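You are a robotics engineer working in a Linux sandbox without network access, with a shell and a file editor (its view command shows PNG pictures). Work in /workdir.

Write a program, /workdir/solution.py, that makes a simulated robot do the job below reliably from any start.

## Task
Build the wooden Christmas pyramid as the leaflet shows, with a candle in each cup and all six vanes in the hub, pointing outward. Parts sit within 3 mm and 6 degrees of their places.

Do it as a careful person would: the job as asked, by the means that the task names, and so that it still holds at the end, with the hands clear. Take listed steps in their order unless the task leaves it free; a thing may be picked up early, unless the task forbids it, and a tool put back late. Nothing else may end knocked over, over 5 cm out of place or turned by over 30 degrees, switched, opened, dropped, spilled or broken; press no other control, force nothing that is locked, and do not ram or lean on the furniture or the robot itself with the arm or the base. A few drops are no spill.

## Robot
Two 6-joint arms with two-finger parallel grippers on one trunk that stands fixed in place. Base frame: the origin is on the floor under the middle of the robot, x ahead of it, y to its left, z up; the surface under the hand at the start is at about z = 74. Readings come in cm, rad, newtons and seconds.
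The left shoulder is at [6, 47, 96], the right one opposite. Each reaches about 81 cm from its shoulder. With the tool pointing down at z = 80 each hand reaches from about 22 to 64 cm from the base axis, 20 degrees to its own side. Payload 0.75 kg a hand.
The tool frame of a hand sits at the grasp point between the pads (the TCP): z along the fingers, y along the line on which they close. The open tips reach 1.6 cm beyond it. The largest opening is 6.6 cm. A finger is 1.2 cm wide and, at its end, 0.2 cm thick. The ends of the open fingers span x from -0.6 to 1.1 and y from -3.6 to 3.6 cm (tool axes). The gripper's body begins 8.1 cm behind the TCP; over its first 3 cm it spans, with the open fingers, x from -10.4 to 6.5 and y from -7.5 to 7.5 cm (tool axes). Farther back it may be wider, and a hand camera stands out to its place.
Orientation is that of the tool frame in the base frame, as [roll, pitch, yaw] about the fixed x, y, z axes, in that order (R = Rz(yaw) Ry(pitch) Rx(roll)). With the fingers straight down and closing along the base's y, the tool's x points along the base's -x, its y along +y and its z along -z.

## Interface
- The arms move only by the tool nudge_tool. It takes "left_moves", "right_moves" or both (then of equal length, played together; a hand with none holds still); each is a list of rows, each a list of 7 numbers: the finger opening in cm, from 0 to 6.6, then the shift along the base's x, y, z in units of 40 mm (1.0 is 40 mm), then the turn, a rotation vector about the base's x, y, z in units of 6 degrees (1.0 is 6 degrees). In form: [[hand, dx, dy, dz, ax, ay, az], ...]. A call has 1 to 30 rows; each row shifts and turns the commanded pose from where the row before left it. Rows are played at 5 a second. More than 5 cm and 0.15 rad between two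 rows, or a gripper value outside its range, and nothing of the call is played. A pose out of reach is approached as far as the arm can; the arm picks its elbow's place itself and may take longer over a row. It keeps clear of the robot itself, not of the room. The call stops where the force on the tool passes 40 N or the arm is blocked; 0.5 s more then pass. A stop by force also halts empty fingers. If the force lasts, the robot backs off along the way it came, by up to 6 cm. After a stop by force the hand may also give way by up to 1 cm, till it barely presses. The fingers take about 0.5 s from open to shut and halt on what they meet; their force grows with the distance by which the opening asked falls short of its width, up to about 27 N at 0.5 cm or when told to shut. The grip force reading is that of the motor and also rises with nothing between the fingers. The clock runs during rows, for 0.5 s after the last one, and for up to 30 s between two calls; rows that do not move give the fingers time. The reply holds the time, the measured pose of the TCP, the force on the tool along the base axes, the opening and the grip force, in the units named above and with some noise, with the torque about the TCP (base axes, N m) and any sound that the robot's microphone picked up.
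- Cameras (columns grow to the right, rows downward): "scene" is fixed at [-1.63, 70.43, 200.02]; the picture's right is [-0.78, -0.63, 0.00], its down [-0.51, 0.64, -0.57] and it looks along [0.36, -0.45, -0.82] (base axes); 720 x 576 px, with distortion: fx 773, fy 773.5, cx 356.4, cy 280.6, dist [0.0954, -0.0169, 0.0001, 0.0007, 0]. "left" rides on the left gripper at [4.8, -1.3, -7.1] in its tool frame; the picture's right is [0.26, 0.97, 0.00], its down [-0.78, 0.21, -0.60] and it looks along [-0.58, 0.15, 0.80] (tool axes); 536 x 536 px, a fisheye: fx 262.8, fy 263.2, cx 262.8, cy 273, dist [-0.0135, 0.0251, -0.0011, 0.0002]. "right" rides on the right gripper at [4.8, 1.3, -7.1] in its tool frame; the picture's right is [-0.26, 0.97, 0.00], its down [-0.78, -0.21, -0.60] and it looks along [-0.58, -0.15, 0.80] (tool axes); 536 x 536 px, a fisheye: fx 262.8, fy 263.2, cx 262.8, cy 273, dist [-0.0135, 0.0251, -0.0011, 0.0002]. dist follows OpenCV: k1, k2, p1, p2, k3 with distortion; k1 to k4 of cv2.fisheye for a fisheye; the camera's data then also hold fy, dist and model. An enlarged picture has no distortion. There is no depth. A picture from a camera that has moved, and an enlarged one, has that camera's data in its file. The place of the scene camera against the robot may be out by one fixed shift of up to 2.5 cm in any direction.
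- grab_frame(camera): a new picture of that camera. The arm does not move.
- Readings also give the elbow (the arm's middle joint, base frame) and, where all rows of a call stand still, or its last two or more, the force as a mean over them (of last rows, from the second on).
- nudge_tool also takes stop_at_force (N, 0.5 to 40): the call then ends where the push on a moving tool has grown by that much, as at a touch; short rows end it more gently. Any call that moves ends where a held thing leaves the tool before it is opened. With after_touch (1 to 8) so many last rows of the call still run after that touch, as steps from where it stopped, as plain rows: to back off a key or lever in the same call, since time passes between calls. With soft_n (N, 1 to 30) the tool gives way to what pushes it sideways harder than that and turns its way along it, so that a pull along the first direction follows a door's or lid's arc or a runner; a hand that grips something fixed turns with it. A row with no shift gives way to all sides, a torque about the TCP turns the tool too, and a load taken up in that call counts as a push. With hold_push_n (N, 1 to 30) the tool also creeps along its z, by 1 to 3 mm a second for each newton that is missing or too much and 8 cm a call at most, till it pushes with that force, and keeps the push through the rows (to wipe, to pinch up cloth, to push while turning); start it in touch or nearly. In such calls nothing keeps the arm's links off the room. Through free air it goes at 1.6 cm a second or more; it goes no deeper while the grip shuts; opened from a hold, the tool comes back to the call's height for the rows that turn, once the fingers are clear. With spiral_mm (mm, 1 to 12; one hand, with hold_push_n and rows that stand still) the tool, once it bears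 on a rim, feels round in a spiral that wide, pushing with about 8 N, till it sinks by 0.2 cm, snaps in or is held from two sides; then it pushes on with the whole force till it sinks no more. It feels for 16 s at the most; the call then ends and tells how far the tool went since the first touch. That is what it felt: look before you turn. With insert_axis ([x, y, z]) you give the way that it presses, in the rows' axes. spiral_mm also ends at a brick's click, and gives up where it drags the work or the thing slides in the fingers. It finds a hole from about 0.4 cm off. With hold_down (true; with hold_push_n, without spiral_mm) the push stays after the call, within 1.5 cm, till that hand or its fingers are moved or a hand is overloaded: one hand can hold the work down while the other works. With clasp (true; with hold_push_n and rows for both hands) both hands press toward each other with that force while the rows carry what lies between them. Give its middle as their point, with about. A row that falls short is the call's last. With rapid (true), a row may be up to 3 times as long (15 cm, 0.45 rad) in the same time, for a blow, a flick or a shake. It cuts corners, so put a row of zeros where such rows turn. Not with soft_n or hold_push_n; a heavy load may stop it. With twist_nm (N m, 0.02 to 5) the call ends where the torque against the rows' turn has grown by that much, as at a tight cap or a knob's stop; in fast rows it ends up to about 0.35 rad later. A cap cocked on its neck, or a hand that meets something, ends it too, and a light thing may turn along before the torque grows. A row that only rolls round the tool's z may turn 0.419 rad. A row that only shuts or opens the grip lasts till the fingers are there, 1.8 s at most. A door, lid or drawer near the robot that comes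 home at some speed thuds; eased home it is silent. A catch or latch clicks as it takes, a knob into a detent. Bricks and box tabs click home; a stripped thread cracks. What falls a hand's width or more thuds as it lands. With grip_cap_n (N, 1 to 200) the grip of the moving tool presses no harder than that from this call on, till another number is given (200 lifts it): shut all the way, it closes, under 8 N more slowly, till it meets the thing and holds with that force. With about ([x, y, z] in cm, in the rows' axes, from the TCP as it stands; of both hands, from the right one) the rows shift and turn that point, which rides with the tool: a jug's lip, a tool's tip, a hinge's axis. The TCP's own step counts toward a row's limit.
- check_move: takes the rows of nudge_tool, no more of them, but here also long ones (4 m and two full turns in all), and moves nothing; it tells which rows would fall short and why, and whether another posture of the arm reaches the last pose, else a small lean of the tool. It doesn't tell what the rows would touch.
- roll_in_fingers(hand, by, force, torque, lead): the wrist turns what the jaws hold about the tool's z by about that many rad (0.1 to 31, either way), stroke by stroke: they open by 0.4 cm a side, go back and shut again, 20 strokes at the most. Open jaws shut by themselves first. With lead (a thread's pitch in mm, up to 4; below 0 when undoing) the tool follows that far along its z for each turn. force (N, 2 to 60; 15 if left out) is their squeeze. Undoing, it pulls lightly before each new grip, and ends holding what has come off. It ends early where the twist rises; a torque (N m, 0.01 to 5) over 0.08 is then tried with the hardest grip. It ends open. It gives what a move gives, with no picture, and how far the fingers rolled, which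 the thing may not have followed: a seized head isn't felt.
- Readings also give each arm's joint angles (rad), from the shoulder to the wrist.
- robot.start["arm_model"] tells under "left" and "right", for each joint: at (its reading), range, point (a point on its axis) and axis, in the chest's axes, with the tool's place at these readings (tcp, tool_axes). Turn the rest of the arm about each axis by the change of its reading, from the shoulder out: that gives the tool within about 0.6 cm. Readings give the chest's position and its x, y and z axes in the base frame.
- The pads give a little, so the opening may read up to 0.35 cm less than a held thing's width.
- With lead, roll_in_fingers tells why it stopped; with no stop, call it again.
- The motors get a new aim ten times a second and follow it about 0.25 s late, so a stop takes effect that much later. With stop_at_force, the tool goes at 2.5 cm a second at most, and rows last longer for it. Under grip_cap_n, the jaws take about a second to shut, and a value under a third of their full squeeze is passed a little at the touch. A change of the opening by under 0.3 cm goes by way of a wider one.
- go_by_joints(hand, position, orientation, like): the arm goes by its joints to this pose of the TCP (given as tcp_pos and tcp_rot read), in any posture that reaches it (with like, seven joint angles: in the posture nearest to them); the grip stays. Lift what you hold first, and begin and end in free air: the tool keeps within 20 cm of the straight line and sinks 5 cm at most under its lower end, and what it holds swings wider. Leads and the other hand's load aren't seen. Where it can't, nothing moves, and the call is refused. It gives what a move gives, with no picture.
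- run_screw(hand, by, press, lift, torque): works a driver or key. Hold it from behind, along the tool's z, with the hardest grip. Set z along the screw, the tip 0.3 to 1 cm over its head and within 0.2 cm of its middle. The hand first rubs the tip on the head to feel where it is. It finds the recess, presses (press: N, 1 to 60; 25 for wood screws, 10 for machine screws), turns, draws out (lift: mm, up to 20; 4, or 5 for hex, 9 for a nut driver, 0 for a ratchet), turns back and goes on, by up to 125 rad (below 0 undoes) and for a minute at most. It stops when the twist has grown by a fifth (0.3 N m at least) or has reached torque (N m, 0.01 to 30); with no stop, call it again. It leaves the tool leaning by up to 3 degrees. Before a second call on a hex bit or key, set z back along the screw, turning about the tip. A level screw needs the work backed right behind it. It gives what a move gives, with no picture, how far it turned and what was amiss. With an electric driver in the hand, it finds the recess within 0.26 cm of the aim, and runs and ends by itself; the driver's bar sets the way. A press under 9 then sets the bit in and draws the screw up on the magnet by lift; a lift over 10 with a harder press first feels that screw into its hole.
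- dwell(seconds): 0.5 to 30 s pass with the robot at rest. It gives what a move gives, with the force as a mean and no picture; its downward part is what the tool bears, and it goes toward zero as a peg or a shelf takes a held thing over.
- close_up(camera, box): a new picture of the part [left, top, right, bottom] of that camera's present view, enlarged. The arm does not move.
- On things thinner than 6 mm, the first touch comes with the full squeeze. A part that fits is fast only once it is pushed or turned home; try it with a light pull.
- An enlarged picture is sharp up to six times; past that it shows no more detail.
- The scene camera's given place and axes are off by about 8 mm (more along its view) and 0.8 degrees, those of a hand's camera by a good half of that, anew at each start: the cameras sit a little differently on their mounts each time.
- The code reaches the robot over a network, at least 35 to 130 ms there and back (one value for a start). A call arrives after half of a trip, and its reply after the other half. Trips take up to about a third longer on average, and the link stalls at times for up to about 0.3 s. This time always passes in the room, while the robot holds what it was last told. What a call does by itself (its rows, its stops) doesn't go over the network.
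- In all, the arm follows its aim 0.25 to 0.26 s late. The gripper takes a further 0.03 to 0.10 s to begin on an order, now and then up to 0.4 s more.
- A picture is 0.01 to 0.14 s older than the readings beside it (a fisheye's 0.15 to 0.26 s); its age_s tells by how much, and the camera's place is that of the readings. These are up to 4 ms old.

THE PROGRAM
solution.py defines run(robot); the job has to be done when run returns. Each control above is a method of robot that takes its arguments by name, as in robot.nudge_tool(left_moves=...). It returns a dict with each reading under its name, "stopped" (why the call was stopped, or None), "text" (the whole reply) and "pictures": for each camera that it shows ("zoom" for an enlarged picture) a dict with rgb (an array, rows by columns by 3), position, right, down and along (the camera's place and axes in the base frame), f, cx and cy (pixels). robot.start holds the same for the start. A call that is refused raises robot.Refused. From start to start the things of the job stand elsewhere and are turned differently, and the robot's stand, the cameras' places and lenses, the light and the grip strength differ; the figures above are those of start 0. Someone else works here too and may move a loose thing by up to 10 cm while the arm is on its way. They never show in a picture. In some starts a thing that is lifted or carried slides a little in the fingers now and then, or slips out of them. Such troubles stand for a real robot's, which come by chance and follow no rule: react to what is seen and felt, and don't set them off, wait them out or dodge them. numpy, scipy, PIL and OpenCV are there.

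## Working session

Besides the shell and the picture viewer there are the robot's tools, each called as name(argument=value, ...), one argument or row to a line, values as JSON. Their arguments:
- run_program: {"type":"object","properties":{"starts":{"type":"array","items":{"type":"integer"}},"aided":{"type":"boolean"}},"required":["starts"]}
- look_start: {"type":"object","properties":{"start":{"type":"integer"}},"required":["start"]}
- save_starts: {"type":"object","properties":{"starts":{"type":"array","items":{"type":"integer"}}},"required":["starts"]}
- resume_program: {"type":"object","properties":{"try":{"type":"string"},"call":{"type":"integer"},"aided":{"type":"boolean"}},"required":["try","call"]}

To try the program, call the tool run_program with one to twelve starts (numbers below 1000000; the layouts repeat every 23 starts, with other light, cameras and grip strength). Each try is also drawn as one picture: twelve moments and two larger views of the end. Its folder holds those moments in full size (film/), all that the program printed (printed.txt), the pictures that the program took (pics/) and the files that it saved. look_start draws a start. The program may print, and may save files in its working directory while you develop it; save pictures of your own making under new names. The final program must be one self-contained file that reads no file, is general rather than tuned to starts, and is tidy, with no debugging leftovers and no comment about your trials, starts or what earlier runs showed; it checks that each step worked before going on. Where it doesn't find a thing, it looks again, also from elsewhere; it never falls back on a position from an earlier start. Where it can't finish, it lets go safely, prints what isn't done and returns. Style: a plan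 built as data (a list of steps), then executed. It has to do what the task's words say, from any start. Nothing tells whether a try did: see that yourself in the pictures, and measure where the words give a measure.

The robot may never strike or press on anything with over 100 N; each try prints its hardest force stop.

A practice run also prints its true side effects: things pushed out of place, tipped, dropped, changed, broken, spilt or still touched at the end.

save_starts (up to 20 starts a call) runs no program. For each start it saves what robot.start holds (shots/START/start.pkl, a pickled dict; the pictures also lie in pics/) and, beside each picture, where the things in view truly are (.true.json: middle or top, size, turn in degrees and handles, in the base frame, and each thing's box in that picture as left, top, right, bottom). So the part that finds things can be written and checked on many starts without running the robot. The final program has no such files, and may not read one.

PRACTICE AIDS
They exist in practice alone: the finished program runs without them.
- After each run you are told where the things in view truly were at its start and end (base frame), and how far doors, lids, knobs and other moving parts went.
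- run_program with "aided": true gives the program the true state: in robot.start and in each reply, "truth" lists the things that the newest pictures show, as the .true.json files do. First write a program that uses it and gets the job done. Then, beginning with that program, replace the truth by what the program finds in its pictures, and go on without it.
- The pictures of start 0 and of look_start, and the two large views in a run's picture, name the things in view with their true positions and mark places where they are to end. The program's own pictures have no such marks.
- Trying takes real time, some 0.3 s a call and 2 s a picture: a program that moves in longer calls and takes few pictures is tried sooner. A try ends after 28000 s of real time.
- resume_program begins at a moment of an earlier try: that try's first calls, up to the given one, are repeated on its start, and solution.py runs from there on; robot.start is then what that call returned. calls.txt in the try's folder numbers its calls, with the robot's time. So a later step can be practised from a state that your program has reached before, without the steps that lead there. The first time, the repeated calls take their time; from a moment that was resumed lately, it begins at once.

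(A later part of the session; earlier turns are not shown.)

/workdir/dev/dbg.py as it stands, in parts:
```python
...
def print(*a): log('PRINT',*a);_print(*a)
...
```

```bash
cd /workdir && cat runs/041_start331/printed.txt | head -60; echo ------; cat runs/041_start330/printed.txt | head -60; echo -----; cat src/90_run.py
```

```text
Not done: spindle pushed fully home
------
Setback: no free way for the left arm
Setback: no free way for the left arm
Setback: no free way for the left arm
The pyramid is built.
-----
# ---------------------------------------------------------------- working through the plan

PATIENCE = 50


def plan_step(cell, step):
    """A part for a step, and the legs of its way if there is one."""
    seats, loose = free_seats(cell, step), [thing for thing in cell.all(step.part) if not thing.seat]
    if not seats or not loose:
        wanted = [under for thing in cell.kit if thing.kind in (step.host, step.part) for under in thing.stack]
        raise Lost(next(thing for thing in wanted if not thing.found))
    loose = [thing for thing in loose if thing.grip] or [thing for thing in loose if thing.handled] or loose
    loose.sort(key=lambda thing: len(thing.failures) - clearance([thing.body], cell.bodies([thing]), 5.0) / 3)
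    if step.host == "base":
        seats = [max(seats, key=lambda seat: seat.T[0, 3])]
    elif len(seats) < len(SLOTS) and not loose[0].grip:
        seats += turned_seats(seats)
    for thing in loose * 2:
        legs = Transfer(cell, thing, seats).solve()
        if legs:
            return thing, legs
    return loose[0], []


def advance(cell, step):
    """Do the next leg of a step, or what has to come before it."""
    thing, legs = plan_step(cell, step)
    seats, slide = free_seats(cell, step), None
    if step.part == "candle" and not (thing.grip and legs):
        slide = easier_stand(cell, thing, [[seat] for seat in seats], 0.6)
    elif not legs:
        slide = easier_stand(cell, thing, [seats], 10)
    if slide:
        slide_base(*slide)
    elif legs and legs[-1].target.spin:
        turn_hub(cell, legs[-1].target.host, np.clip(legs[-1].target.spin, -75 * DEG, 75 * DEG))
    elif legs:
        ACTIONS[legs[0].action](legs[0], thing)
    elif thing.grip:
        put_aside(thing.parent)
    elif thing.parent:
        raise Lost(thing)
    else:
        rake(cell, thing)


def undone(cell):
    """The steps whose parts are not in their seats."""
    seated, steps = [thing.kind for thing in cell.kit if thing.seat and thing.found], []
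    for step in PLAN:
        if step.part in seated:
            seated.remove(step.part)
        else:
            steps.append(step)
    return steps


def free_hands(cell):
    """Take the hands away from what they touch; give the part that has slipped out of one, if any."""
    fallen = None
    for arm in sorted(cell.arms.values(), key=lambda arm: bool(arm.held)):
        thing = arm.held
        if thing:
            arm.jaws(0)
        if thing and arm.width < EMPTY:
            fallen, thing.grip = thing, None
            thing.lay(on_table(thing.shape, thing.T), 2.0)
        if arm.held:
            lift_clear(arm, 0)
        elif Space(arm).room(arm.T, arm.width) < 0.5:
            let_go(arm, arm.opening)
    return fallen


def find_in_hand(thing):
    """Look from two sides at a part that has shifted in the fingers; if that doesn't find it, lay it down."""
    arm = thing.parent
    for jolt in (1.5, 3.0, 5.0):
        go_and_watch(arm.partner, place(thing.T, thing.shape.cloud[::9] * 1.2), others=[arm.camera.T[:3, 3]])
        points = place(thing.T, thing.shape.middle + 1.5 * (thing.shape.corners - thing.shape.middle))
        marks = [arm.cell.track(thing, arm.cell.picture(eye, points), jolt) or 0 for eye in (arm.partner, arm)]
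        if max(marks) > 0.65:
            return
    put_aside(arm)


def back_off(arm):
    """Draw a blocked arm back; give the thing that it most likely met."""
    others = [thing for thing in arm.cell.things if not thing.grip]
    nearest = min(others, key=lambda thing: clearance(arm.bodies, [thing.body], 20.0))
    space, retreats = Space(arm), (shifted(arm.T, LIFT * Z), backed(arm.T, LIFT), arm.T)
    arm.glide(max(retreats, key=lambda T: space.room(T, arm.width, arm.cargo, 1.0)), 0.6)
    return nearest.stack[-1]


def recover(cell, setback):
    lost = free_hands(cell) or getattr(setback, "thing", None)
    if isinstance(setback, Blocked) and not lost:
        lost = back_off(setback.arm)
    if isinstance(setback, Proud):
        press_home(cell, setback.thing)
    elif lost and lost.grip:
        find_in_hand(lost)
    elif lost:
        look_for(cell, lost)


def build(cell):
    """Do the steps in their order and look the result over; give up on a step that keeps failing."""
    setback, effort = None, Counter()
    while max(effort.values(), default=0) < PATIENCE:
        steps = undone(cell)
        effort[len(steps)] += 1
        try:
            if setback:
                recover(cell, setback)
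                setback = None
            elif steps:
                advance(cell, steps[0])
            else:
                inspect(cell)
                return
        except (Setback, cell.robot.Refused, ValueError) as trouble:
            print("Setback:", trouble)
            setback = trouble


def withdraw(cell):
    """Lay down whatever is still held and take both hands out of the way."""
    for arm in sorted(cell.arms.values(), key=lambda arm: not arm.held) * 3:
        with suppress(Setback, cell.robot.Refused):
            free_hands(cell)
            if arm.held:
                put_aside(arm)
            park(arm)


def report(cell):
    faults = [step.name for step in undone(cell)]
    faults += [f"{thing.kind} pushed fully home" for thing in cell.things if thing.seat and not thing.seat.holds(thing)]
    print("Not done: " + ", ".join(faults) if faults else "The pyramid is built.")


def run(robot):
    cell = Cell(robot)
    try:
        for _ in range(3):
            with suppress(Setback):
                survey(cell)
            if cell.things:
                build(cell)
                break
    finally:
        withdraw(cell)
        report(cell)
```

```bash
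cd /workdir && python3 -c "
from PIL import Image, ImageDraw
import glob
ims=[]
for s in range(324,336):
    f=glob.glob(f'runs/041_start{s}/film/11_*')[0]
    im=Image.open(f).convert('RGB'); print(s,f,im.size)
    im=im.resize((480,int(480*im.size[1]/im.size[0])))
    ImageDraw.Draw(im).text((5,5),str(s),fill=(255,0,0))
    ims.append(im)
w,h=ims[0].size
M=Image.new('RGB',(w*4,h*3))
for i,im in enumerate(ims): M.paste(im,((i%4)*w,(i//4)*h))
M.save('m.png')
"; grep -n -i "block" runs/041_start329/calls.txt | cut -c1-300 | head; wc -l runs/041_start329/calls.txt; head -5 runs/041_start329/calls.txt | cut -c1-400
```

```text
324 runs/041_start324/film/11_1982s.png (640, 400)
325 runs/041_start325/film/11_2062s.png (640, 400)
326 runs/041_start326/film/11_1895s.png (640, 400)
327 runs/041_start327/film/11_1907s.png (640, 400)
328 runs/041_start328/film/11_1943s.png (640, 400)
329 runs/041_start329/film/11_2159s.png (640, 400)
330 runs/041_start330/film/11_1826s.png (640, 400)
331 runs/041_start331/film/11_1774s.png (640, 400)
332 runs/041_start332/film/11_1769s.png (640, 400)
333 runs/041_start333/film/11_2003s.png (640, 400)
334 runs/041_start334/film/11_1678s.png (640, 400)
335 runs/041_start335/film/11_1773s.png (640, 400)
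1428 runs/041_start329/calls.txt
1 1.2 s nudge_tool
2 2.4 s nudge_tool
3 7.2 s nudge_tool
4 9.6 s nudge_tool
5 10.7 s dwell
```

View /workdir/m.png

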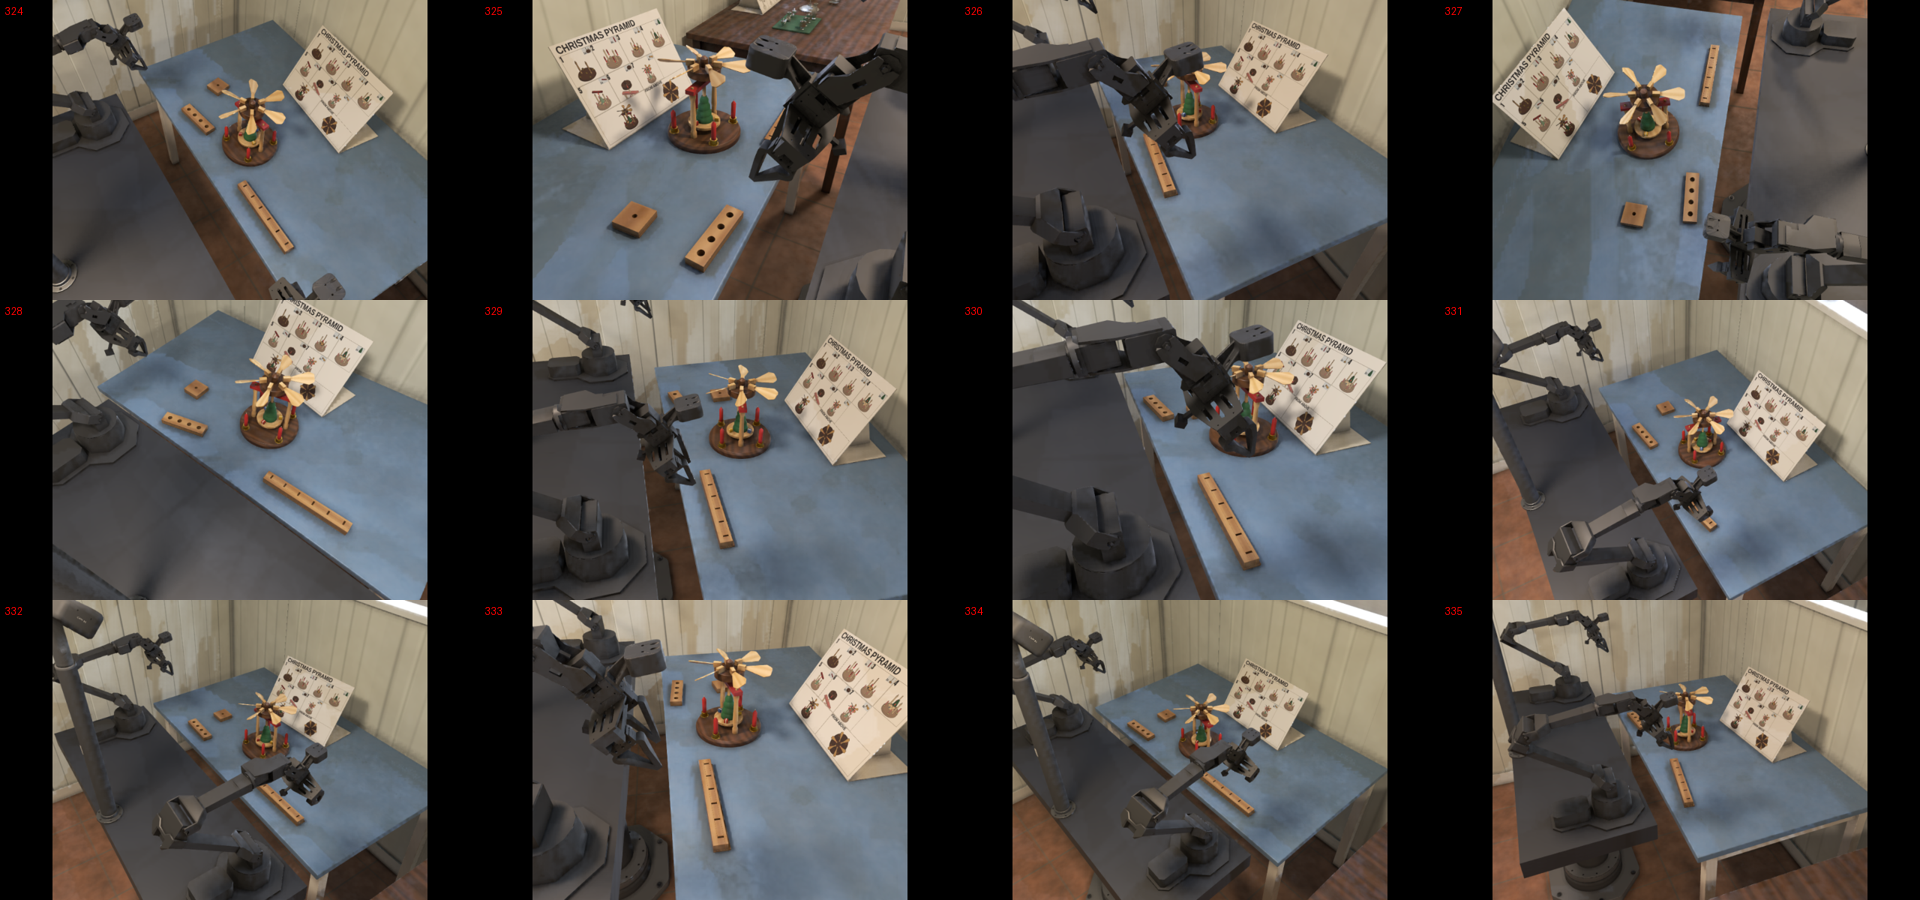

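```bash
cd /workdir && cat src/55_arm.py; cat dev/tl.py; cat raw.py
```

```text
# ---------------------------------------------------------------- driving an arm

class Setback(Exception):
    """A step did not work out; it may be tried again."""


class Blocked(Setback):
    """An arm could not finish a move."""

    def __init__(self, arm, why):
        super().__init__(f"the {arm.hand} arm {why}")
        self.arm = arm


class Arm:
    """One arm: the errors of its readings, and moves that make up for its sag and friction."""

    PLAY = np.array([4.2, 12.3, 7.5, 1.7, 1.3, 3.6]) * 1e-3
    GIVE = np.array([8.0, 2.8, 3.1, 15.0, 14.0, 30.0]) * 1e-3
    WOBBLE = spread(0.06, 0.002)

    def __init__(self, cell, hand):
        self.cell, self.hand, self.parent = cell, hand, None
        self.errors = np.zeros(19)
        self.offsets, self.bending, self.footing, self.wobble = np.split(self.errors, [6, 10, 13])
        deviations = np.r_[0.02, 0.02, 0.02, 0.03, 0.03, 0.045, 0.002, 0.003, 0.01, 0.01, 0.3, 0.3, 0.4]
        cell.belief.add(self, block_diag(np.diag(deviations ** 2), self.WOBBLE))
        self.camera = Frame(cell.belief, self, MOUNTS[hand], spread([0.28, 0.28, 0.55], 0.006))
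        self.q, self.opening = None, WIDE
        self.read(cell.robot.start)
        self.lens = View(cell.robot.start["pictures"][hand])
        self.lens.T = self.camera.T
        self.balance = self.lens.white_balance(finger_bodies(self.T, self.width))
        self.aim = forward(hand, self.q - self.GIVE * gravity(hand, self.q))

    def read(self, reply):
        hand = self.hand
        q = np.delete(reply[hand + "_joint angles"], 2)
        told = pose(Rotation.from_euler("xyz", reply[hand + "_tcp_rot"]).as_matrix(), reply[hand + "_tcp_pos"])
        J = jacobian(hand, q)[:3]
        q = q + J.T @ np.linalg.solve(J @ J.T + 100 * np.eye(3), told[:3, 3] - forward(hand, q)[:3, 3])
        if self.q is not None:
            keep = np.exp(-max(norm(q - self.q) - 0.003, 0))
            self.wobble *= keep
            self.cell.belief.fade(slice(self.slots.stop - 6, self.slots.stop), keep, (1 - keep ** 2) * self.WOBBLE)
        self.q, self.load, self.width = q, gravity(hand, q), reply[hand + "_gripper_width"]
        self.correct(0)

    def correct(self, step):
        self.errors += step
        bent = self.q + self.offsets + np.r_[0, self.bending, 0] * self.load
        T, self.pivots, self.axes = chain(self.hand, bent)
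        self.T = shifted(T, self.footing) @ twist(self.wobble)

    def rates(self):
        screws = np.vstack([np.cross(self.pivots + self.footing, self.axes).T, self.axes.T])
        return np.hstack([screws, (screws * self.load)[:, 1:5], np.eye(6, 3), adjoint(self.T)])

    def readings_for(self, T):
        """The joint readings at which the tool truly has this pose."""
        q = joints_for(self.hand, shifted(T @ inverse(twist(self.wobble)), -self.footing)) - self.offsets
        return q - np.r_[0, self.bending, 0] * gravity(self.hand, q)

    @property
    def held(self):
        return next((thing for thing in self.cell.kit if thing.parent is self), None)

    @property
    def cargo(self):
        """The held part's shape and its pose in the tool's axes, if there is one."""
        return self.held and (self.held.shape, self.held.local)

    @property
    def partner(self):
        return self.cell.arms[OTHER[self.hand]]

    @property
    def bodies(self):
        return arm_bodies(self.hand, self.T, self.width)

    def send(self, aims):
        """Play commanded poses as rows; tell why the robot stopped, if it did."""
        rows, last = [], self.aim
        for aim in aims:
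            shift, spin = gap(last, aim)
            count = int(max(norm(shift) / 4.8, norm(spin) / 0.145)) + 1
            row = [float(v) for v in (self.opening, *shift / count / 4, *spin / count / (6 * DEG))]
            rows += [row] * count
            last = aim
        for first in range(0, len(rows), 30):
            reply = self.cell.call("nudge_tool", **{self.hand + "_moves": rows[first:first + 30]})
            self.aim = forward(self.hand, self.q)
            if reply["stopped"]:
                return reply["stopped"]
            if "out of reach" in reply["text"] and apart(self.aim, last) > 8:
                raise Setback(f"the {self.hand} arm fell short")
        self.aim = last
        return None

    def follow(self, poses, free=True):
        """Go through true tool poses. In free air, what is left over corrects the next move."""
        aims, last, lead = [], self.q, np.zeros(6)
        for T in poses:
            q = self.readings_for(T)
            lead = np.clip(lead + (q - last) / 0.001, -1, 1)
            command = q + lead * self.PLAY - self.GIVE * gravity(self.hand, q)
            aims.append(forward(self.hand, command))
            last = q
        stopped = self.send(aims + aims[-1:])
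        if stopped:
            raise Blocked(self, stopped)
        if free:
            miss = last - self.q
            self.aim = forward(self.hand, command - (0.5 + 0.45 * ramp(np.abs(miss), 0.004, 0.012)) * miss)

    def glide(self, T, pace=1.0, free=True):
        """A straight move, at so many cm a row."""
        shift, spin = gap(self.T, T)
        count = int(max(norm(shift), 25 * norm(spin)) / pace) + 1
        self.follow([blend(self.T, T, k / count) for k in range(1, count + 1)], free)

    def miss(self, T, point=PINCH):
        return place(T, point) - place(self.T, point)

    def settle(self, T, within):
        """Correct until the fingertips are that near their place."""
        for _ in range(6):
            miss = self.miss(T)
            if norm(miss * [1, 1, 0.5]) < within and norm(gap(self.T, T)[1]) < 0.02:
                break
            self.glide(T)
            if norm(miss) > 0.7 and norm(self.miss(T) - miss) < 0.1:
                raise Blocked(self, "has met something")

    def jaws(self, opening):
        self.opening = float(np.clip(opening, 0, WIDE))
        if self.send([self.aim] * 3):
            self.send([self.aim] * 3)


"""tl.py RUN from to: calls with picture numbers and camera places."""
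import sys,glob,os,json
d='/workdir/runs/%s/'%sys.argv[1].replace('_','_start');a,b=map(int,sys.argv[2:4])
fs=iter(sorted((f for f in glob.glob(d+'pics/*.png') if '/000_' not in f),key=lambda f:int(os.path.basename(f).split('_')[0])));out=[];n=0
for l in open(d+'calls.txt'):
    w=l.split()
    if w[-1] in('close_up','grab_frame'):
        f=next(fs);p=json.load(open(f[:-3]+'json'))['position']
        if a<=int(w[0])<=b and (len(sys.argv)<5 or w[-1]=='grab_frame'): out.append('n'*(n>0)+(str(n) if n>1 else '')+f" {w[0]}@{float(w[1]):.0f}=#{os.path.basename(f).replace('_','')[:-4].lstrip('0').rstrip('oomefight')}({p[0]:.0f},{p[1]:.0f},{p[2]:.0f})")
        n=0
    n+=w[-1]=='nudge_tool'
print(*out)
import sys,cv2,numpy as np,glob
run=sys.argv[1].replace('_','_start');cols=int(sys.argv[2]);size=int(sys.argv[3]);ims=[]
for n in sys.argv[4:]:
    im=cv2.resize(cv2.imread(glob.glob(f'/workdir/runs/{run}/pics/{int(n):03d}_*.png')[0]),(size,size),interpolation=cv2.INTER_AREA)
    cv2.putText(im,n,(4,16),0,.5,(255,255,255),1,cv2.LINE_AA);ims.append(im)
ims+=[0*ims[0]]*(-len(ims)%cols)
cv2.imwrite('/workdir/m.png',np.vstack([np.hstack(ims[i:i+cols]) for i in range(0,len(ims),cols)]))
```

```bash
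cd /workdir && cat src/65_route.py src/37_body.py src/35_kin.py
```

```text
# ---------------------------------------------------------------- ways through free air

class Space:
    """The room that the things, the table and the rest of the robot leave to one arm and its load."""

    def __init__(self, arm, without=(), partner=True):
        self.hand = arm.hand
        self.obstacles = [thing.body for thing in arm.cell.kit if thing not in (arm.held, *without)]
        self.obstacles += arm.partner.bodies if partner else []

    def room(self, T, opening, load=None, limit=5.0):
        *ends, forearm, upper_arm = ([(load[0], T @ load[1])] if load else []) + arm_bodies(self.hand, T, opening)
        corners = np.vstack([place(at, shape.corners) for shape, at in ends + [forearm]])
        limit = min(limit, corners[:, 2].min() - TABLE, (corners[:, ::2] - BEAM_CORNER).max(1).min())
        return clearance([upper_arm], ends, clearance(ends + [forearm], self.obstacles, limit))


def apart(A, B):
    return norm(A[:3, 3] - B[:3, 3]) + 11 * norm(A[:3, :3] - B[:3, :3])


def swing(hand, a, b, step):
    """Tool poses about a step apart, as the joints turn evenly from a to b."""
    coarse = [forward(hand, q) for q in np.linspace(a, b, 5)]
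    count = int(sum(map(apart, coarse, coarse[1:])) / step) + 1
    return [forward(hand, q) for q in np.linspace(a, b, count + 1)[1:]]


def find_route(arm, goal, narrows=0.0):
    """Postures between which the arm can swing freely to the goal, or None.

    The way may be about as tight as its ends are for so many cm of narrows, and has to widen from there on.
    """
    hand, space, load, width = arm.hand, Space(arm), arm.cargo, max(arm.width, arm.opening)
    ends = [(T, space.room(T, width, load)) for T in (arm.T, goal)]
    ends = [(T, min(0.7 * room, room - 0.1) - 0.015 * narrows) for T, room in ends]

    def passable(a, b):
        poses, k = swing(hand, a, b, 1.0), 0
        while k < len(poses):
            room = space.room(poses[k], width, load, 7.0)
            need = min(2.5, *(least + 0.12 * max(norm(poses[k][:3, 3] - T[:3, 3]) - narrows, 0) for T, least in ends))
            if room < need:
                return False
            k += max(1, int(room - need + 1))
        return True

    def straightened(route):
        onward = next((k for k in reversed(range(2, len(route))) if passable(route[0], route[k])), 1)
        return route[:1] + straightened(route[onward:]) if route else []

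    trees = [[[joints_for(hand, T)]] for T, _ in ends]
    if passable(trees[0][0][0], trees[1][0][0]):
        return trees[0][0] + trees[1][0]
    for attempt in range(160):
        mine, theirs = trees[attempt % 2], trees[1 - attempt % 2]
        branch = mine[-1] if attempt < 16 else mine[RANDOM.integers(len(mine))]
        T = forward(hand, branch[-1])
        q = joints_for(hand, shifted(T, 4 * Z - 2.5 * T[:3, 2] * (attempt % 4 < 2)))
        if attempt >= 16:
            towards = (q, PARK, theirs[-1][-1])[RANDOM.integers(3)]
            q = branch[-1] + RANDOM.uniform(0.1, 1) * (towards - branch[-1] + RANDOM.normal(0, 0.2, 6))
            q[1] = max(q[1], PARK[1])
        q = np.clip(q, LOW, HIGH)
        if passable(branch[-1], q):
            mine.append(branch + [q])
            for other in sorted(theirs, key=lambda path: norm(path[-1] - q))[:2]:
                if passable(q, other[-1]):
                    return straightened((mine[-1] + other[::-1])[::-1 if attempt % 2 else 1])
    return None


def travel(arm, goal):
    """Go to the goal through free air."""
    route = find_route(arm, goal) or find_route(arm, goal, 9.0)
    if route is None:
        raise Setback(f"no free way for the {arm.hand} arm")
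    poses = [T for a, b in zip(route, route[1:]) for T in swing(arm.hand, a, b, 0.5)]
    rows, k = [], 0
    while k < len(poses):
        rows.append(poses[k])
        k += int(min(6 if arm.held else 8, 1.7 * np.sqrt(min(k + 1, len(poses) - k))))
    if rows:
        arm.follow(rows + poses[-1:])


def park(arm):
    goal = forward(arm.hand, PARK)
    if apart(arm.T, goal) > 5:
        travel(arm, goal)


# ---------------------------------------------------------------- the robot's body

PINCH, FINGERTIP = np.array([0.33, 0, 1.3]), np.array([0.36, 0, 1.6])
WIDE = 6.6


def make_finger(side):
    """A finger in the tool's axes, with the jaws shut."""
    def corner(x, z, outer):
        return np.array([x, side * (0.02 + 0.097 * (1.5 - z) + outer * (0.2 + 0.348 * (1.5 - z))), z])

    finger = Shape()
    blade = [(2.0, -4.3), (0.87, 1.6), (-0.14, 1.6), (-2.5, -5.0)]
    faces = unit([[0, -side, -0.097], [0, side, 0.445]])
    for a, b in zip(blade, blade[1:]):
        for outer, face in enumerate(faces):
            finger.line(corner(*a, outer), corner(*b, outer), face, unit([b[1] - a[1], 0, a[0] - b[0]]), BLACK)
    root = [(2.0, -4.3), (3.0, -4.9), (3.2, -5.8), (2.6, -8.1), (-2.6, -8.1), (-2.5, -5.0)]
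    for outline in (blade, root):
        finger.hulls.append(np.array([corner(*a, outer) for a in outline for outer in (0, 1)]))
        finger.cover(finger.hulls[-1], faces[0], BLACK)
    return finger.done()


def make_palm(side):
    palm = Shape().box([-2.5, -7.8, -10.7], [2.4, 7.8, -7.2], BLACK).box([-3.5, -3.4, -22], [3, 3.4, -10], BLACK)
    palm.box([-11, -2.8, -15], [-3, 2.8, -10], BLACK)
    return palm.box([2, 1.3 * side - 1.4, -9.5], [6.8, 1.3 * side + 1.4, -6.6], BLACK).done()


FINGERS = {side: make_finger(side) for side in (-1, 1)}
PALMS = {hand: make_palm(side) for hand, side in SIDE.items()}
LINK = Shape().turned([(3.2, -3), (3.2, FORE + 2)], BLACK).done()
BEAM_CORNER = np.array([17.0, 86.0])
MOUNTS = {hand: pose(about_z(side * 14.8 * DEG) @ about_y(-36.6 * DEG) @ about_z(90 * DEG), [4.82, 1.29 * side, -7.11])
          for hand, side in SIDE.items()}


def finger_bodies(T, opening):
    return [(FINGERS[side], shifted(T, T[:3, 1] * side * opening / 2)) for side in (-1, 1)]


def arm_bodies(hand, T, opening):
    """Fingers, palm, forearm and upper arm, each as (shape, pose)."""
    _, joints, axes = chain(hand, joints_for(hand, T))
    bodies = finger_bodies(T, opening) + [(PALMS[hand], T)]
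    for k in (2, 1):
        along = unit(joints[k + 1] - joints[k])
        bodies.append((LINK, pose(np.c_[np.cross(axes[1], along), axes[1], along], joints[k])))
    return bodies


def clearance(movers, others, limit):
    """The least distance between two lists of bodies, up to the limit."""
    if not others:
        return limit
    middles = np.array([place(T, shape.middle) for shape, T in others])
    radii = np.array([shape.radius for shape, _ in others])
    for shape, T in movers:
        for k in np.flatnonzero(shape.beyond(unplace(T, middles)) < radii + limit):
            other, between = others[k][0], inverse(others[k][1]) @ T
            limit = other.distance(place(between, shape.cloud), limit)
            limit = shape.distance(unplace(between, other.cloud), limit)
    return limit


def headroom(bodies):
    return min((shape.corners @ T[2, :3]).min() + T[2, 3] for shape, T in bodies) - TABLE


def concealed(bodies, eye, points):
    """Which points the bodies hide from the eye."""
    hidden = np.zeros(len(points), bool)
    rays = unit(points - eye)
    for shape, T in bodies:
        to = place(T, shape.middle) - eye
        if len(points) and to @ to - max((rays @ to).max(), 0) ** 2 < (shape.radius + 0.1) ** 2:
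            hidden |= shape.hides(unplace(T, eye), unplace(T, points), 0.08 if shape.colour == BLACK else 0.02)
    return hidden


# ---------------------------------------------------------------- arm kinematics

SIDE = {"left": -1, "right": 1}
OTHER = {"left": "right", "right": "left"}
UPPER, FORE, HAND, BEND = 30.585, 30.0, 19.97, 0.196
LOW = np.array([-1.4, -1.6, 0.5, -2.8, 0.22, -2.88])
HIGH = np.array([1.5, 1.17, 2.9, 2.8, 2.08, 2.88])
PARK = np.array([0.0, -0.9, 2.35, 0.0, 1.1, 0.0])


def about_z(a):
    c, s = np.cos(a), np.sin(a)
    return np.array([[c, -s, 0], [s, c, 0], [0, 0, 1]])


def about_y(a):
    c, s = np.cos(a), np.sin(a)
    return np.array([[c, 0, s], [0, 1, 0], [-s, 0, c]])


def shoulder(hand):
    return np.array([6.0, -47.0 * SIDE[hand], 96.0])


def chain(hand, q):
    """The tool's pose, and a point and the axis of each joint."""
    s, root = SIDE[hand], shoulder(hand)
    waist = about_z(s * q[0])
    elbow = root + UPPER * waist @ about_y(q[1] + BEND)[:, 2]
    fore = waist @ about_y(q[1] + q[2]) @ about_z(s * q[3])
    wrist = elbow + FORE * fore[:, 2]
    R = fore @ about_y(q[4]) @ about_z(s * q[5])
    axes = np.array([s * Z, waist[:, 1], waist[:, 1], s * fore[:, 2], fore[:, 1], s * R[:, 2]])
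    return pose(R, wrist + HAND * R[:, 2]), np.array([root, root, elbow, wrist, wrist, wrist]), axes


def forward(hand, q):
    return chain(hand, q)[0]


def jacobian(hand, q):
    T, points, axes = chain(hand, q)
    return np.vstack([np.cross(axes, T[:3, 3] - points).T, axes.T])


def joints_for(hand, T):
    """Elbow-up joint angles for one tool pose or a stack of them."""
    s = SIDE[hand]
    x, y, z = np.moveaxis(T[..., :3, 3] - HAND * T[..., :3, 2] - shoulder(hand), -1, 0)
    waist, r = np.arctan2(y, x), np.hypot(x, y)
    fold = np.arccos(np.clip((r * r + z * z - UPPER ** 2 - FORE ** 2) / (2 * UPPER * FORE), -1, 1))
    lean = np.arctan2(r, z) - np.arctan2(FORE * np.sin(fold), UPPER + FORE * np.cos(fold))
    pitch = lean + fold
    across = np.stack([-np.sin(waist), np.cos(waist), 0 * waist], -1)
    along = np.stack([np.cos(waist) * np.sin(pitch), np.sin(waist) * np.sin(pitch), np.cos(pitch)], -1)
    M = np.stack([np.cross(across, along), across, along], -2) @ T[..., :3, :3]
    return np.stack([s * waist, lean - BEND, fold + BEND, s * np.arctan2(M[..., 1, 2], M[..., 0, 2]),
                     np.arccos(np.clip(M[..., 2, 2], -1, 1)), s * np.arctan2(M[..., 2, 1], -M[..., 2, 0])], -1)


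def slack(q):
    """How far a posture stays from the joints' ends and from singular postures."""
    return np.minimum(q - LOW, HIGH - q).min(-1)


def gravity(hand, q):
    """The torque of the arm's weight on each joint, in N m."""
    T, points, axes = chain(hand, q)
    centres = np.array([(points[1] + 2 * points[2]) / 3, (points[2] + points[3]) / 2, points[3] + 8 * T[:3, 2]])
    carried = np.array([[0, 0, 0], [1, 1, 1], [0, 1, 1], [0, 0, 1], [0, 0, 1], [0, 0, 1]]) * [0.08, 0.08, 0.08]
    levers = ((centres[None] - points[:, None]) * carried[..., None]).sum(1)
    return (np.cross(levers, -Z) * axes).sum(1)
```

View /workdir/runs/041_start329/film.png

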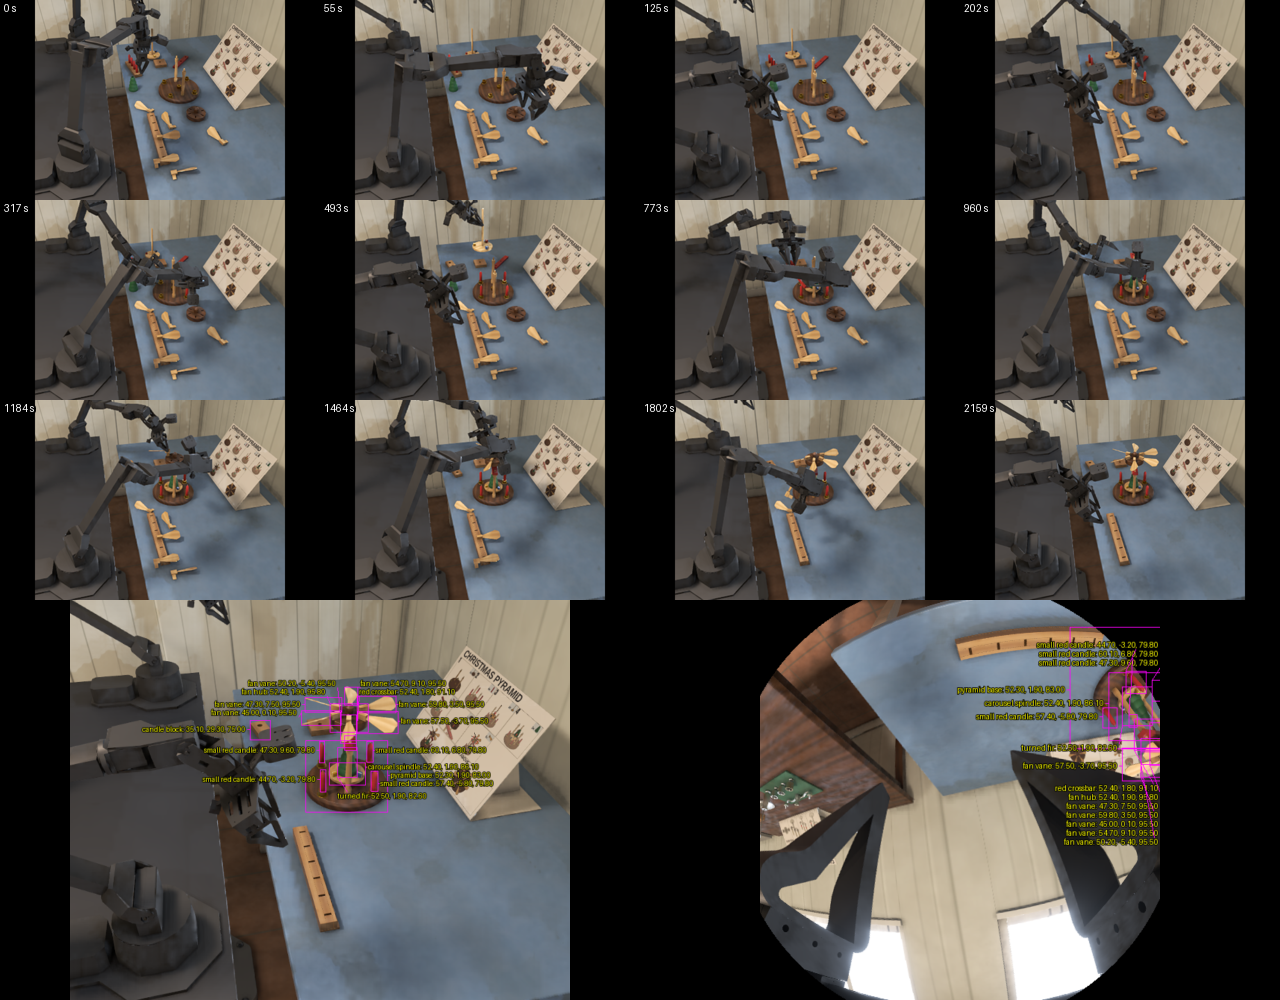

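```bash
cd /workdir && awk '$2>640 && $2<1500' runs/041_start329/calls.txt | sed -n '1p;$p'; python3 dev/tl.py 041_329 430 980 | fold -w 220
```

```text
439 644.4 s nudge_tool
1011 1496.4 s nudge_tool
n16 436@636=#480z(46,5,96)  438@637=#482z(60,-14,103) n4 444@659=#489z(54,18,89)  446@660=#491l(54,18,89) n 449@664=#494z(54,18,80) n 452@666=#497z(55,19,79) n3 457@673=#502z(56,20,80) n2 461@683=#506z(54,19,110)  463@68
4=#508l(54,19,110) n8 473@702=#519l(54,16,103)  475@703=#521r(36,3,97) n8 485@726=#531l(54,16,104)  487@727=#533r(37,2,99) n8 497@750=#544l(54,16,104)  499@751=#546r(36,0,97) n2 503@763=#550z(35,-5,105) n 506@769=#553z(4
5,-32,110)  508@770=#555r(45,-32,110) n 511@774=#559z(44,-32,101) n 514@776=#562z(44,-30,100) n5 521@785=#569z(35,-9,100)  523@786=#571z(43,-29,100) n8 533@800=#581l(33,-5,110)  535@801=#583r(43,-29,100) n7 544@835=#593l
(47,8,104)  546@836=#595r(19,-46,109) n 549@838=#598l(47,8,104)  551@840=#600r(19,-46,109) n3 556@851=#605l(44,42,128)  558@852=#607r(19,-46,109) n3 563@869=#613l(46,31,125)  565@870=#615r(19,-46,109) n 568@878=#618l(65,
16,107) n 571@884=#621l(60,20,95) n 574@892=#624l(71,29,103) n 577@898=#627l(61,9,107) n3 582@914=#633z(48,-12,110)  584@915=#635r(48,-12,110) n2 588@925=#639z(49,-9,101)  590@926=#641z(35,8,96) n2 594@931=#645z(49,-10,9
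7)  596@932=#647z(35,8,96) n7 605@941=#656z(49,-10,94)  607@942=#658z(35,8,96) n 610@944=#661z(49,-10,93)  612@946=#663z(35,8,96) n6 620@954=#671z(49,-10,93)  622@955=#673z(35,8,96) n12 636@972=#688z(49,-10,93)  638@974=
#690z(40,11,103) n10 650@987=#702z(49,-10,91)  652@988=#704z(40,11,103) n9 663@1003=#715z(48,-14,93)  665@1004=#717z(40,11,103) n2 669@1014=#722z(53,-29,93)  671@1015=#724r(53,-29,93) n 674@1019=#727z(52,-29,84) n 677@10
21=#730z(53,-28,83) n6 685@1031=#738z(54,-26,84) n 688@1038=#741z(43,-7,113)  690@1039=#743r(43,-7,113) n2 694@1048=#747z(45,-4,105)  696@1049=#749z(48,21,103) n 699@1052=#752z(45,-4,104)  701@1053=#754z(48,21,103) n13 7
16@1071=#770z(43,-6,104)  718@1072=#772z(48,21,103) n2 722@1085=#776z(59,-38,97)  724@1086=#778r(59,-38,97) n 727@1090=#781z(59,-38,88) n 730@1092=#784z(60,-38,86) n11 743@1108=#797z(60,-38,87) n 746@1116=#800z(42,-25,95
) n2 750@1126=#805z(37,-8,106)  752@1127=#807l(37,-8,106) n 755@1130=#810z(37,-8,97) n 758@1133=#813z(37,-10,95) n5 765@1142=#820z(44,-29,96)  767@1143=#822z(38,-12,94) n2 771@1156=#826z(36,3,114)  773@1157=#828l(36,3,11
4) n2 777@1167=#832z(41,3,105)  779@1168=#834z(54,-19,98) n 782@1170=#837z(41,3,104)  784@1171=#839z(54,-19,98) n8 794@1182=#849z(41,2,105)  796@1183=#851z(54,-19,98) n14 812@1202=#868z(38,3,105)  814@1203=#870z(54,-19,9
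8) n2 818@1216=#874z(44,-58,95)  820@1218=#876r(44,-58,95) n 823@1221=#879z(44,-58,86) n 826@1224=#882z(44,-56,84) n3 831@1230=#887z(43,-55,86) n 834@1237=#890z(43,-25,100) n 837@1245=#893z(33,-9,109)  839@1246=#895l(33,
-9,109) n 842@1250=#899z(33,-9,100) n 845@1252=#902z(34,-10,99) n8 855@1264=#912z(45,-29,103)  857@1265=#914z(34,-12,98) n2 861@1278=#918z(50,10,118)  863@1279=#920l(50,10,118) n2 867@1289=#924z(52,6,110)  869@1290=#926z
(42,-11,105) n 872@1292=#929z(52,6,109)  874@1294=#931z(42,-11,105) n17 893@1315=#951z(51,8,110)  895@1317=#953z(42,-11,105) n2 899@1332=#957z(44,15,112)  901@1333=#959l(44,15,113) n 904@1337=#962z(46,13,104) n6 912@1351
=#970z(39,8,105) n2 916@1364=#974z(52,-13,97)  918@1366=#976r(52,-13,97) n 921@1369=#979z(49,-13,88) n 924@1372=#982z(48,-13,86) n8 934@1384=#992z(48,-13,88) n 937@1391=#996z(44,-22,96) n2 941@1401=#1000z(34,-8,106)  943
@1402=#1002l(34,-8,106) n 946@1406=#1005z(34,-8,97) n 949@1408=#1008z(35,-9,95) n7 958@1419=#1017z(45,-26,98)  960@1420=#1019z(36,-10,94) n4 966@1438=#1025z(43,14,113)  968@1439=#1027l(43,14,113) n3 973@1450=#1032z(45,11
,106)  975@1452=#1034z(50,-7,110) n2 979@1455=#1038z(45,11,105)
```

```bash
cd /workdir && cat src/80_skills.py
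```

```text
# ---------------------------------------------------------------- handling parts

EMPTY = 0.05


def approach(arm, goal, thing):
    """Come down to a pose near a thing, with a look on the way whether it is still there."""
    space, load = Space(arm), arm.cargo

    def awkwardness(above):
        way = [blend(goal, above, share) for share in (0.3, 0.6, 1)]
        return strain(arm.hand, np.array(way)).max() / 3 - sum(space.room(T, arm.opening, load, 3.0) for T in way)

    if apart(arm.T, goal) > 12:
        travel(arm, min((shifted(goal, 9 * unit(Z - back * goal[:3, 2])) for back in (0.6, 0, 2, 9)), key=awkwardness))
        expected = thing.T
        sight([arm], [thing], jolt=2.0)
        if apart(expected, thing.T) > 3:
            raise Setback(f"the {thing.kind} has moved")
        glance(arm)
    travel(arm, goal)


def close_on(arm, grip, thing, hold, skewed=False):
    """Close the jaws on a thing; hold is the tool's pose in the thing's axes."""
    arm.opening = grip.gape
    thing.failures.append((arm, grip.T))
    approach(arm, backed(thing.T @ hold), thing)
    sight([arm], [thing])
    if norm(arm.miss(backed(thing.T @ hold))) > 1.5 or apart(arm.T, backed(thing.T @ hold)) > 9:
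        raise Setback(f"the {thing.kind} has moved")
    arm.glide(backed(thing.T @ hold, 2.2))
    sight([arm], [thing])
    arm.glide(thing.T @ hold, 0.5, False)
    arm.settle(thing.T @ hold, 0.1)
    thing.handled = thing.shape.portable
    for opening, rise in ((1.35, 0), (0.95, 0.2), (0.55, 0.4), (0.15, 0.5)) if skewed else ():
        arm.opening = grip.width + opening
        with suppress(Setback):
            arm.glide(shifted(thing.T @ hold, rise * (thing.kind == "vane") * Z), free=False)
    arm.jaws(0)
    if arm.width < EMPTY or not skewed and abs(arm.width + 0.13 - grip.width) > 0.4:
        let_go(arm, grip.gape)
        sight([arm], [thing], jolt=2.0)
        raise Setback(f"the jaws missed the {thing.kind}")
    thing.failures.pop()


def grasp(leg, thing, hold):
    arm, grip = leg.arm, leg.grip
    skewed = leg.action == "pick" and is_turned(grip.skew)
    close_on(arm, grip, thing, hold, skewed)
    thing.put(arm, arm.T @ inverse(grip.T if skewed else hold), np.array([0.15, 0.06, 0.15]) * (1 + 2 * skewed),
              np.array([0.02, 0.04, 0.02]) * (1 + 3 * skewed), arm.T @ pose(p=PINCH))
    thing.grip, thing.seat = grip, None


def let_go(arm, gape):
    """Ease off, open the jaws and draw back."""
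    arm.follow([arm.T], False)
    arm.jaws(arm.width + 0.5)
    arm.opening = max(arm.opening, gape)
    arm.glide(backed(arm.T), 0.7)


def lift_clear(arm, least):
    """Raise the held part until it is free of whatever it was in or on."""
    thing = arm.held
    for height in np.arange(least, SPINDLE_LENGTH, 0.5):
        body = [(thing.shape, shifted(thing.T, height * Z))]
        if min(clearance(body, arm.cell.bodies([thing]), 1.0), headroom(body)) > 0.6:
            if height:
                arm.glide(shifted(arm.T, height * Z), 0.5)
            return


def unwedge(arm, block, lean):
    """Lean the held vane towards its block's middle, so that the block's weight cannot wedge the tab in the slot."""
    vane = arm.held
    leaning = vane.T @ pose(turn(-X * np.copysign(lean, unplace(vane.T, block.middle)[1])))
    arm.glide(shifted(leaning, 0.2 * Z) @ inverse(vane.local), 0.5, False)


def hangs_on(arm, block, hole):
    """Whether a block has come up with the vane that was in this hole; if it seems so, the other hand looks too."""
    cell, vane = arm.cell, arm.held
    points = place(vane.T, 6 * ring(8) - 2 * Z)
    doubt = block.doubt([0.1, 0.1, 0.3], [0.06, 0.03, 0.03], block.T @ hole)
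    hanging = shifted(vane.T, -0.3 * Z) @ inverse(hole)
    found = fit(block.shape, hanging, doubt, [cell.picture(arm, points)], cell.bodies([block]))
    if not found or found.quality < GOOD_FIT or unplace(found.T @ hole, vane.T[:3, 3])[2] > 1.1:
        return False
    watching = go_and_watch(arm.partner, points, distance=(20, 45))
    return not watching or (cell.track(block, cell.picture(arm.partner, points), 1.0) or 0) < GOOD_FIT


def pick(leg, thing):
    """Take a part up; a vane that brings its block along is put back."""
    arm, block, hole = leg.arm, thing.kind == "vane" and thing.parent, thing.local
    park(arm.partner)
    grasp(leg, thing, inverse(thing.T) @ leg.tool)
    start = arm.T
    if block:
        unwedge(arm, block, min(4 + 2 * len(thing.failures), 8) * DEG)
    lift_clear(arm, LIFT + arm.miss(start)[2])
    sight([arm], [thing])
    if block and hangs_on(arm, block, hole):
        lower(arm, lambda h: shifted(start, h * Z), lambda: -arm.miss(start)[2], 0.2, 0.6)
        thing.grip, thing.failures = None, thing.failures + [(arm, leg.grip.T)]
        thing.put(block, block.T @ hole, 0.1, 0.03, thing.T)
        let_go(arm, leg.grip.gape)
        sight([arm], [block, thing], jolt=2.0)
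        raise Setback(f"the {thing.kind} binds in the {block.kind}")


def hand_over(leg, thing):
    hold = inverse(leg.tool @ thing.local) @ leg.target.tool
    park(leg.arm.partner)
    travel(leg.arm, leg.tool)
    sight([leg.arm], [thing])
    grasp(leg.target, thing, hold)
    let_go(leg.arm, leg.grip.gape)
    sight([leg.arm, leg.target.arm], [thing])


def lower(arm, tool_at, height, to, step):
    """Go down in steps, each of which is also the most that the hand presses; tell whether it got there."""
    stalls = 0
    while height() > to and stalls < 2:
        before = height()
        aim = max(before - step, to - 0.35)
        arm.glide(tool_at(aim), 0.15 + step / 8, False)
        stalls = stalls + 1 if before - height() < 0.22 * (before - aim) else 0
    return height() <= to


def set_down(leg, thing):
    arm, cell = leg.arm, leg.arm.cell
    park(arm.partner)
    travel(arm, shifted(leg.tool, LIFT * Z))
    glance(arm)
    cell.track(thing, cell.picture(arm, place(thing.T, thing.shape.corners)), 1.0)
    lowest = headroom([(thing.shape, leg.tool @ thing.local), *finger_bodies(leg.tool, arm.width)])
    down = shifted(leg.tool, -lowest * Z)
    arm.glide(shifted(down, 1.0 * Z), 0.6)
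    lower(arm, lambda h: shifted(down, h * Z), lambda: -arm.miss(down)[2], -0.5, 0.35)
    if arm.miss(down)[2] < -0.6 and len(cell.snags) < 2:
        cell.snags.append(np.r_[thing.middle[:2], TABLE])
        arm.glide(shifted(arm.T, LIFT * Z), 0.6)
        raise Setback(f"the {thing.kind} does not get down to the table here")
    thing.grip = None
    thing.lay(on_table(thing.shape, thing.T, 1), 0.8 if is_turned(leg.grip.slant) else 0.2)
    let_go(arm, leg.grip.gape)
    sight([arm], [thing], jolt=2.0)


def put_aside(arm):
    """Lay the held part on a free spot, as nearly upright as the arm allows."""
    thing, space, options = arm.held, Space(arm, partner=False), []
    for spot in free_spots(arm.cell, thing, *ON_TABLE, 5.0, 600):
        lean = turn(RANDOM.normal(0, RANDOM.choice([0, 0.3, 1.5]), 3))
        T = pose(lean @ about_z(RANDOM.uniform(-np.pi, np.pi))) @ thing.shape.rests[0]
        T = shifted(T, (spot - place(T, thing.shape.middle)) * [1, 1, 0] - headroom([(thing.shape, T)]) * Z)
        tool = T @ inverse(thing.local)
        cost = strain(arm.hand, np.array([tool, backed(tool), shifted(tool, LIFT * Z)])).max()
        if cost < np.inf:
            room = clearance([(thing.shape, T)], space.obstacles, space.room(tool, thing.grip.gape, limit=1.0))
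            options.append((cost + 5 * norm(turn_vector(lean)) - 8 * room, tool))
    if not options:
        raise Setback(f"no place to lay the {thing.kind} down")
    set_down(Leg("lay", arm, thing.grip, min(options, key=lambda option: option[0])[1], None), thing)


class Insertion:
    """Takes a held part into its seat, watched by the other hand."""

    def __init__(self, leg, thing):
        self.arm, self.seat, self.thing = leg.arm, leg.target, thing
        self.home = inverse(self.seat.host.T) @ leg.tool @ thing.local
        self.tip = thing.shape.low[2] * Z
        self.guides = self.arm.cell.all("spindle") if thing.kind in ("fir", "crossbar", "hub") else []
        self.eyes, self.probe = [self.arm], np.zeros(3)

    def part_at(self, height):
        """The part's pose so high above its seat; at the spindle's top it follows the spindle's lean."""
        T = self.seat.host.T @ self.home @ pose(p=height * Z + self.probe)
        for spindle in self.guides:
            off = unplace(T, place(spindle.T, SPINDLE_LENGTH * Z)) * [1, 1, 0] + self.probe
            T = T @ pose(p=off * ramp(self.seat.mouths[0] - height, 3.0, 1.0))
        return T

    def tool_at(self, height):
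        return self.part_at(height) @ inverse(self.thing.local)

    def height(self):
        return unplace(self.seat.T, place(self.thing.T, self.tip))[2] - self.tip[2]

    def offset(self):
        """How far the part's tip lies beside its way in."""
        return norm(place(self.part_at(self.height()), self.tip) - place(self.thing.T, self.tip))

    def around(self, height, radius):
        return place(self.part_at(height), self.tip + radius * ring(8))

    def post_watch(self):
        """Bring the other hand's camera to where it sees the last mouth from a new side."""
        arm, mouths = self.arm, self.seat.mouths
        way = [self.tool_at(height) for height in np.arange(0, mouths[0] + 2, 4)] + [backed(self.tool_at(0))]
        if go_and_watch(arm.partner, self.around(mouths[-1] + 0.3, 1.2),
                        others=[eye.camera.T[:3, 3] for eye in self.eyes],
                        keep_off=[body for T in way for body in arm_bodies(arm.hand, T, WIDE)]):
            self.eyes = [arm, arm.partner]

    def look(self, mouth):
        points = np.vstack([place(self.thing.T, self.thing.shape.corners), self.around(mouth - 2, 3)])
        if self.seat.host.shape.portable:
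            points = np.vstack([points, place(self.seat.host.T, self.seat.host.shape.corners)])
        points = points[norm(points - place(self.part_at(mouth), self.tip), axis=1) < 9.5]
        sight(self.eyes, [self.seat.host, self.thing, *self.guides], points)
        if self.offset() > 2.5 or slack(joints_for(self.arm.hand, self.tool_at(mouth))) < -0.05:
            raise Setback(f"the {self.thing.kind} is far from its way in")

    def line_up(self, mouth, above):
        """Hover over the mouth, then sink towards it in shrinking steps, in which no joint has to turn back."""
        for _ in range(3):
            self.arm.settle(self.tool_at(mouth + above), 0.2)
            self.look(mouth)
            if self.offset() < 0.4 and above < 1.5:
                break
            above = 1.0
        for _ in range(9):
            above = self.height() - mouth
            if above < 0.14 or above < 0.4 and self.offset() < 0.05:
                break
            self.arm.glide(self.tool_at(mouth + 0.6 * above))

    def enter(self, mouth):
        for attempt in range(7):
            if attempt:
                self.arm.glide(shifted(self.arm.T, (mouth + 1.2 - self.height()) * Z), 0.5)
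            if attempt in (2, 5):
                self.post_watch()
            self.probe = 0.1 * ring(4)[attempt % 4] * (attempt > 2)
            self.line_up(mouth, 1.0 if attempt else 2.0)
            if lower(self.arm, self.tool_at, self.height, mouth - 0.6, 0.35 + 0.04 * attempt):
                return
        raise Setback(f"the {self.thing.kind} does not go in")

    def run(self):
        self.thing.failures.append((self.arm, self.thing.grip.T))
        park(self.arm.partner)
        approach(self.arm, self.tool_at(self.seat.mouths[0] + 2), self.seat.host)
        self.post_watch()
        for mouth in self.seat.mouths:
            lower(self.arm, self.tool_at, self.height, mouth + 2.4, 4)
            self.enter(mouth)
        self.finish()

    def finish(self):
        """Push the part down until it stops, let go and check."""
        arm, thing, host = self.arm, self.thing, self.seat.host
        lower(arm, self.tool_at, self.height, 1.2, 4)
        lower(arm, self.tool_at, self.height, -1.5, 0.45)
        if abs(self.height()) > 0.3:
            self.look(min(self.seat.mouths[-1], 3))
            lower(arm, self.tool_at, self.height, -1.5, 0.45)
        if self.height() > max(1.0, self.seat.mouths[-1] / 7) or self.offset() > 0.8:
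            raise Setback(f"the {thing.kind} sticks on its way in")
        gape, thing.grip, thing.seat = thing.grip.gape, None, self.seat
        thing.put(host, host.T @ self.home, [0.04, 0.04, 0.3], 2.5 * thing.shape.play, thing.T)
        let_go(arm, gape)
        sight(self.eyes, [thing, host], place(thing.T, thing.shape.corners))
        confirm_seat(arm.cell, thing)


def press_home(cell, thing):
    """Take hold of a part that stands proud and push it down; pulling it out could lift its host."""
    thing.nudges += 1
    _, leg = Transfer(cell, thing, [thing.seat]).seating()
    if leg and not leg.arm.held:
        park(leg.arm.partner)
        grasp(leg, thing, inverse(thing.T) @ shifted(leg.tool, gap(thing.seat.T, thing.T)[0]))
        Insertion(leg, thing).finish()


ACTIONS = {"pick": pick, "pass": hand_over, "lay": set_down, "seat": lambda leg, thing: Insertion(leg, thing).run()}
```

```bash
cd /workdir && python3 raw.py 041_329 5 380 497 502 506 508 519 521 531 533 544 546 550 553 569 571 581
```

```text
(no output)
```

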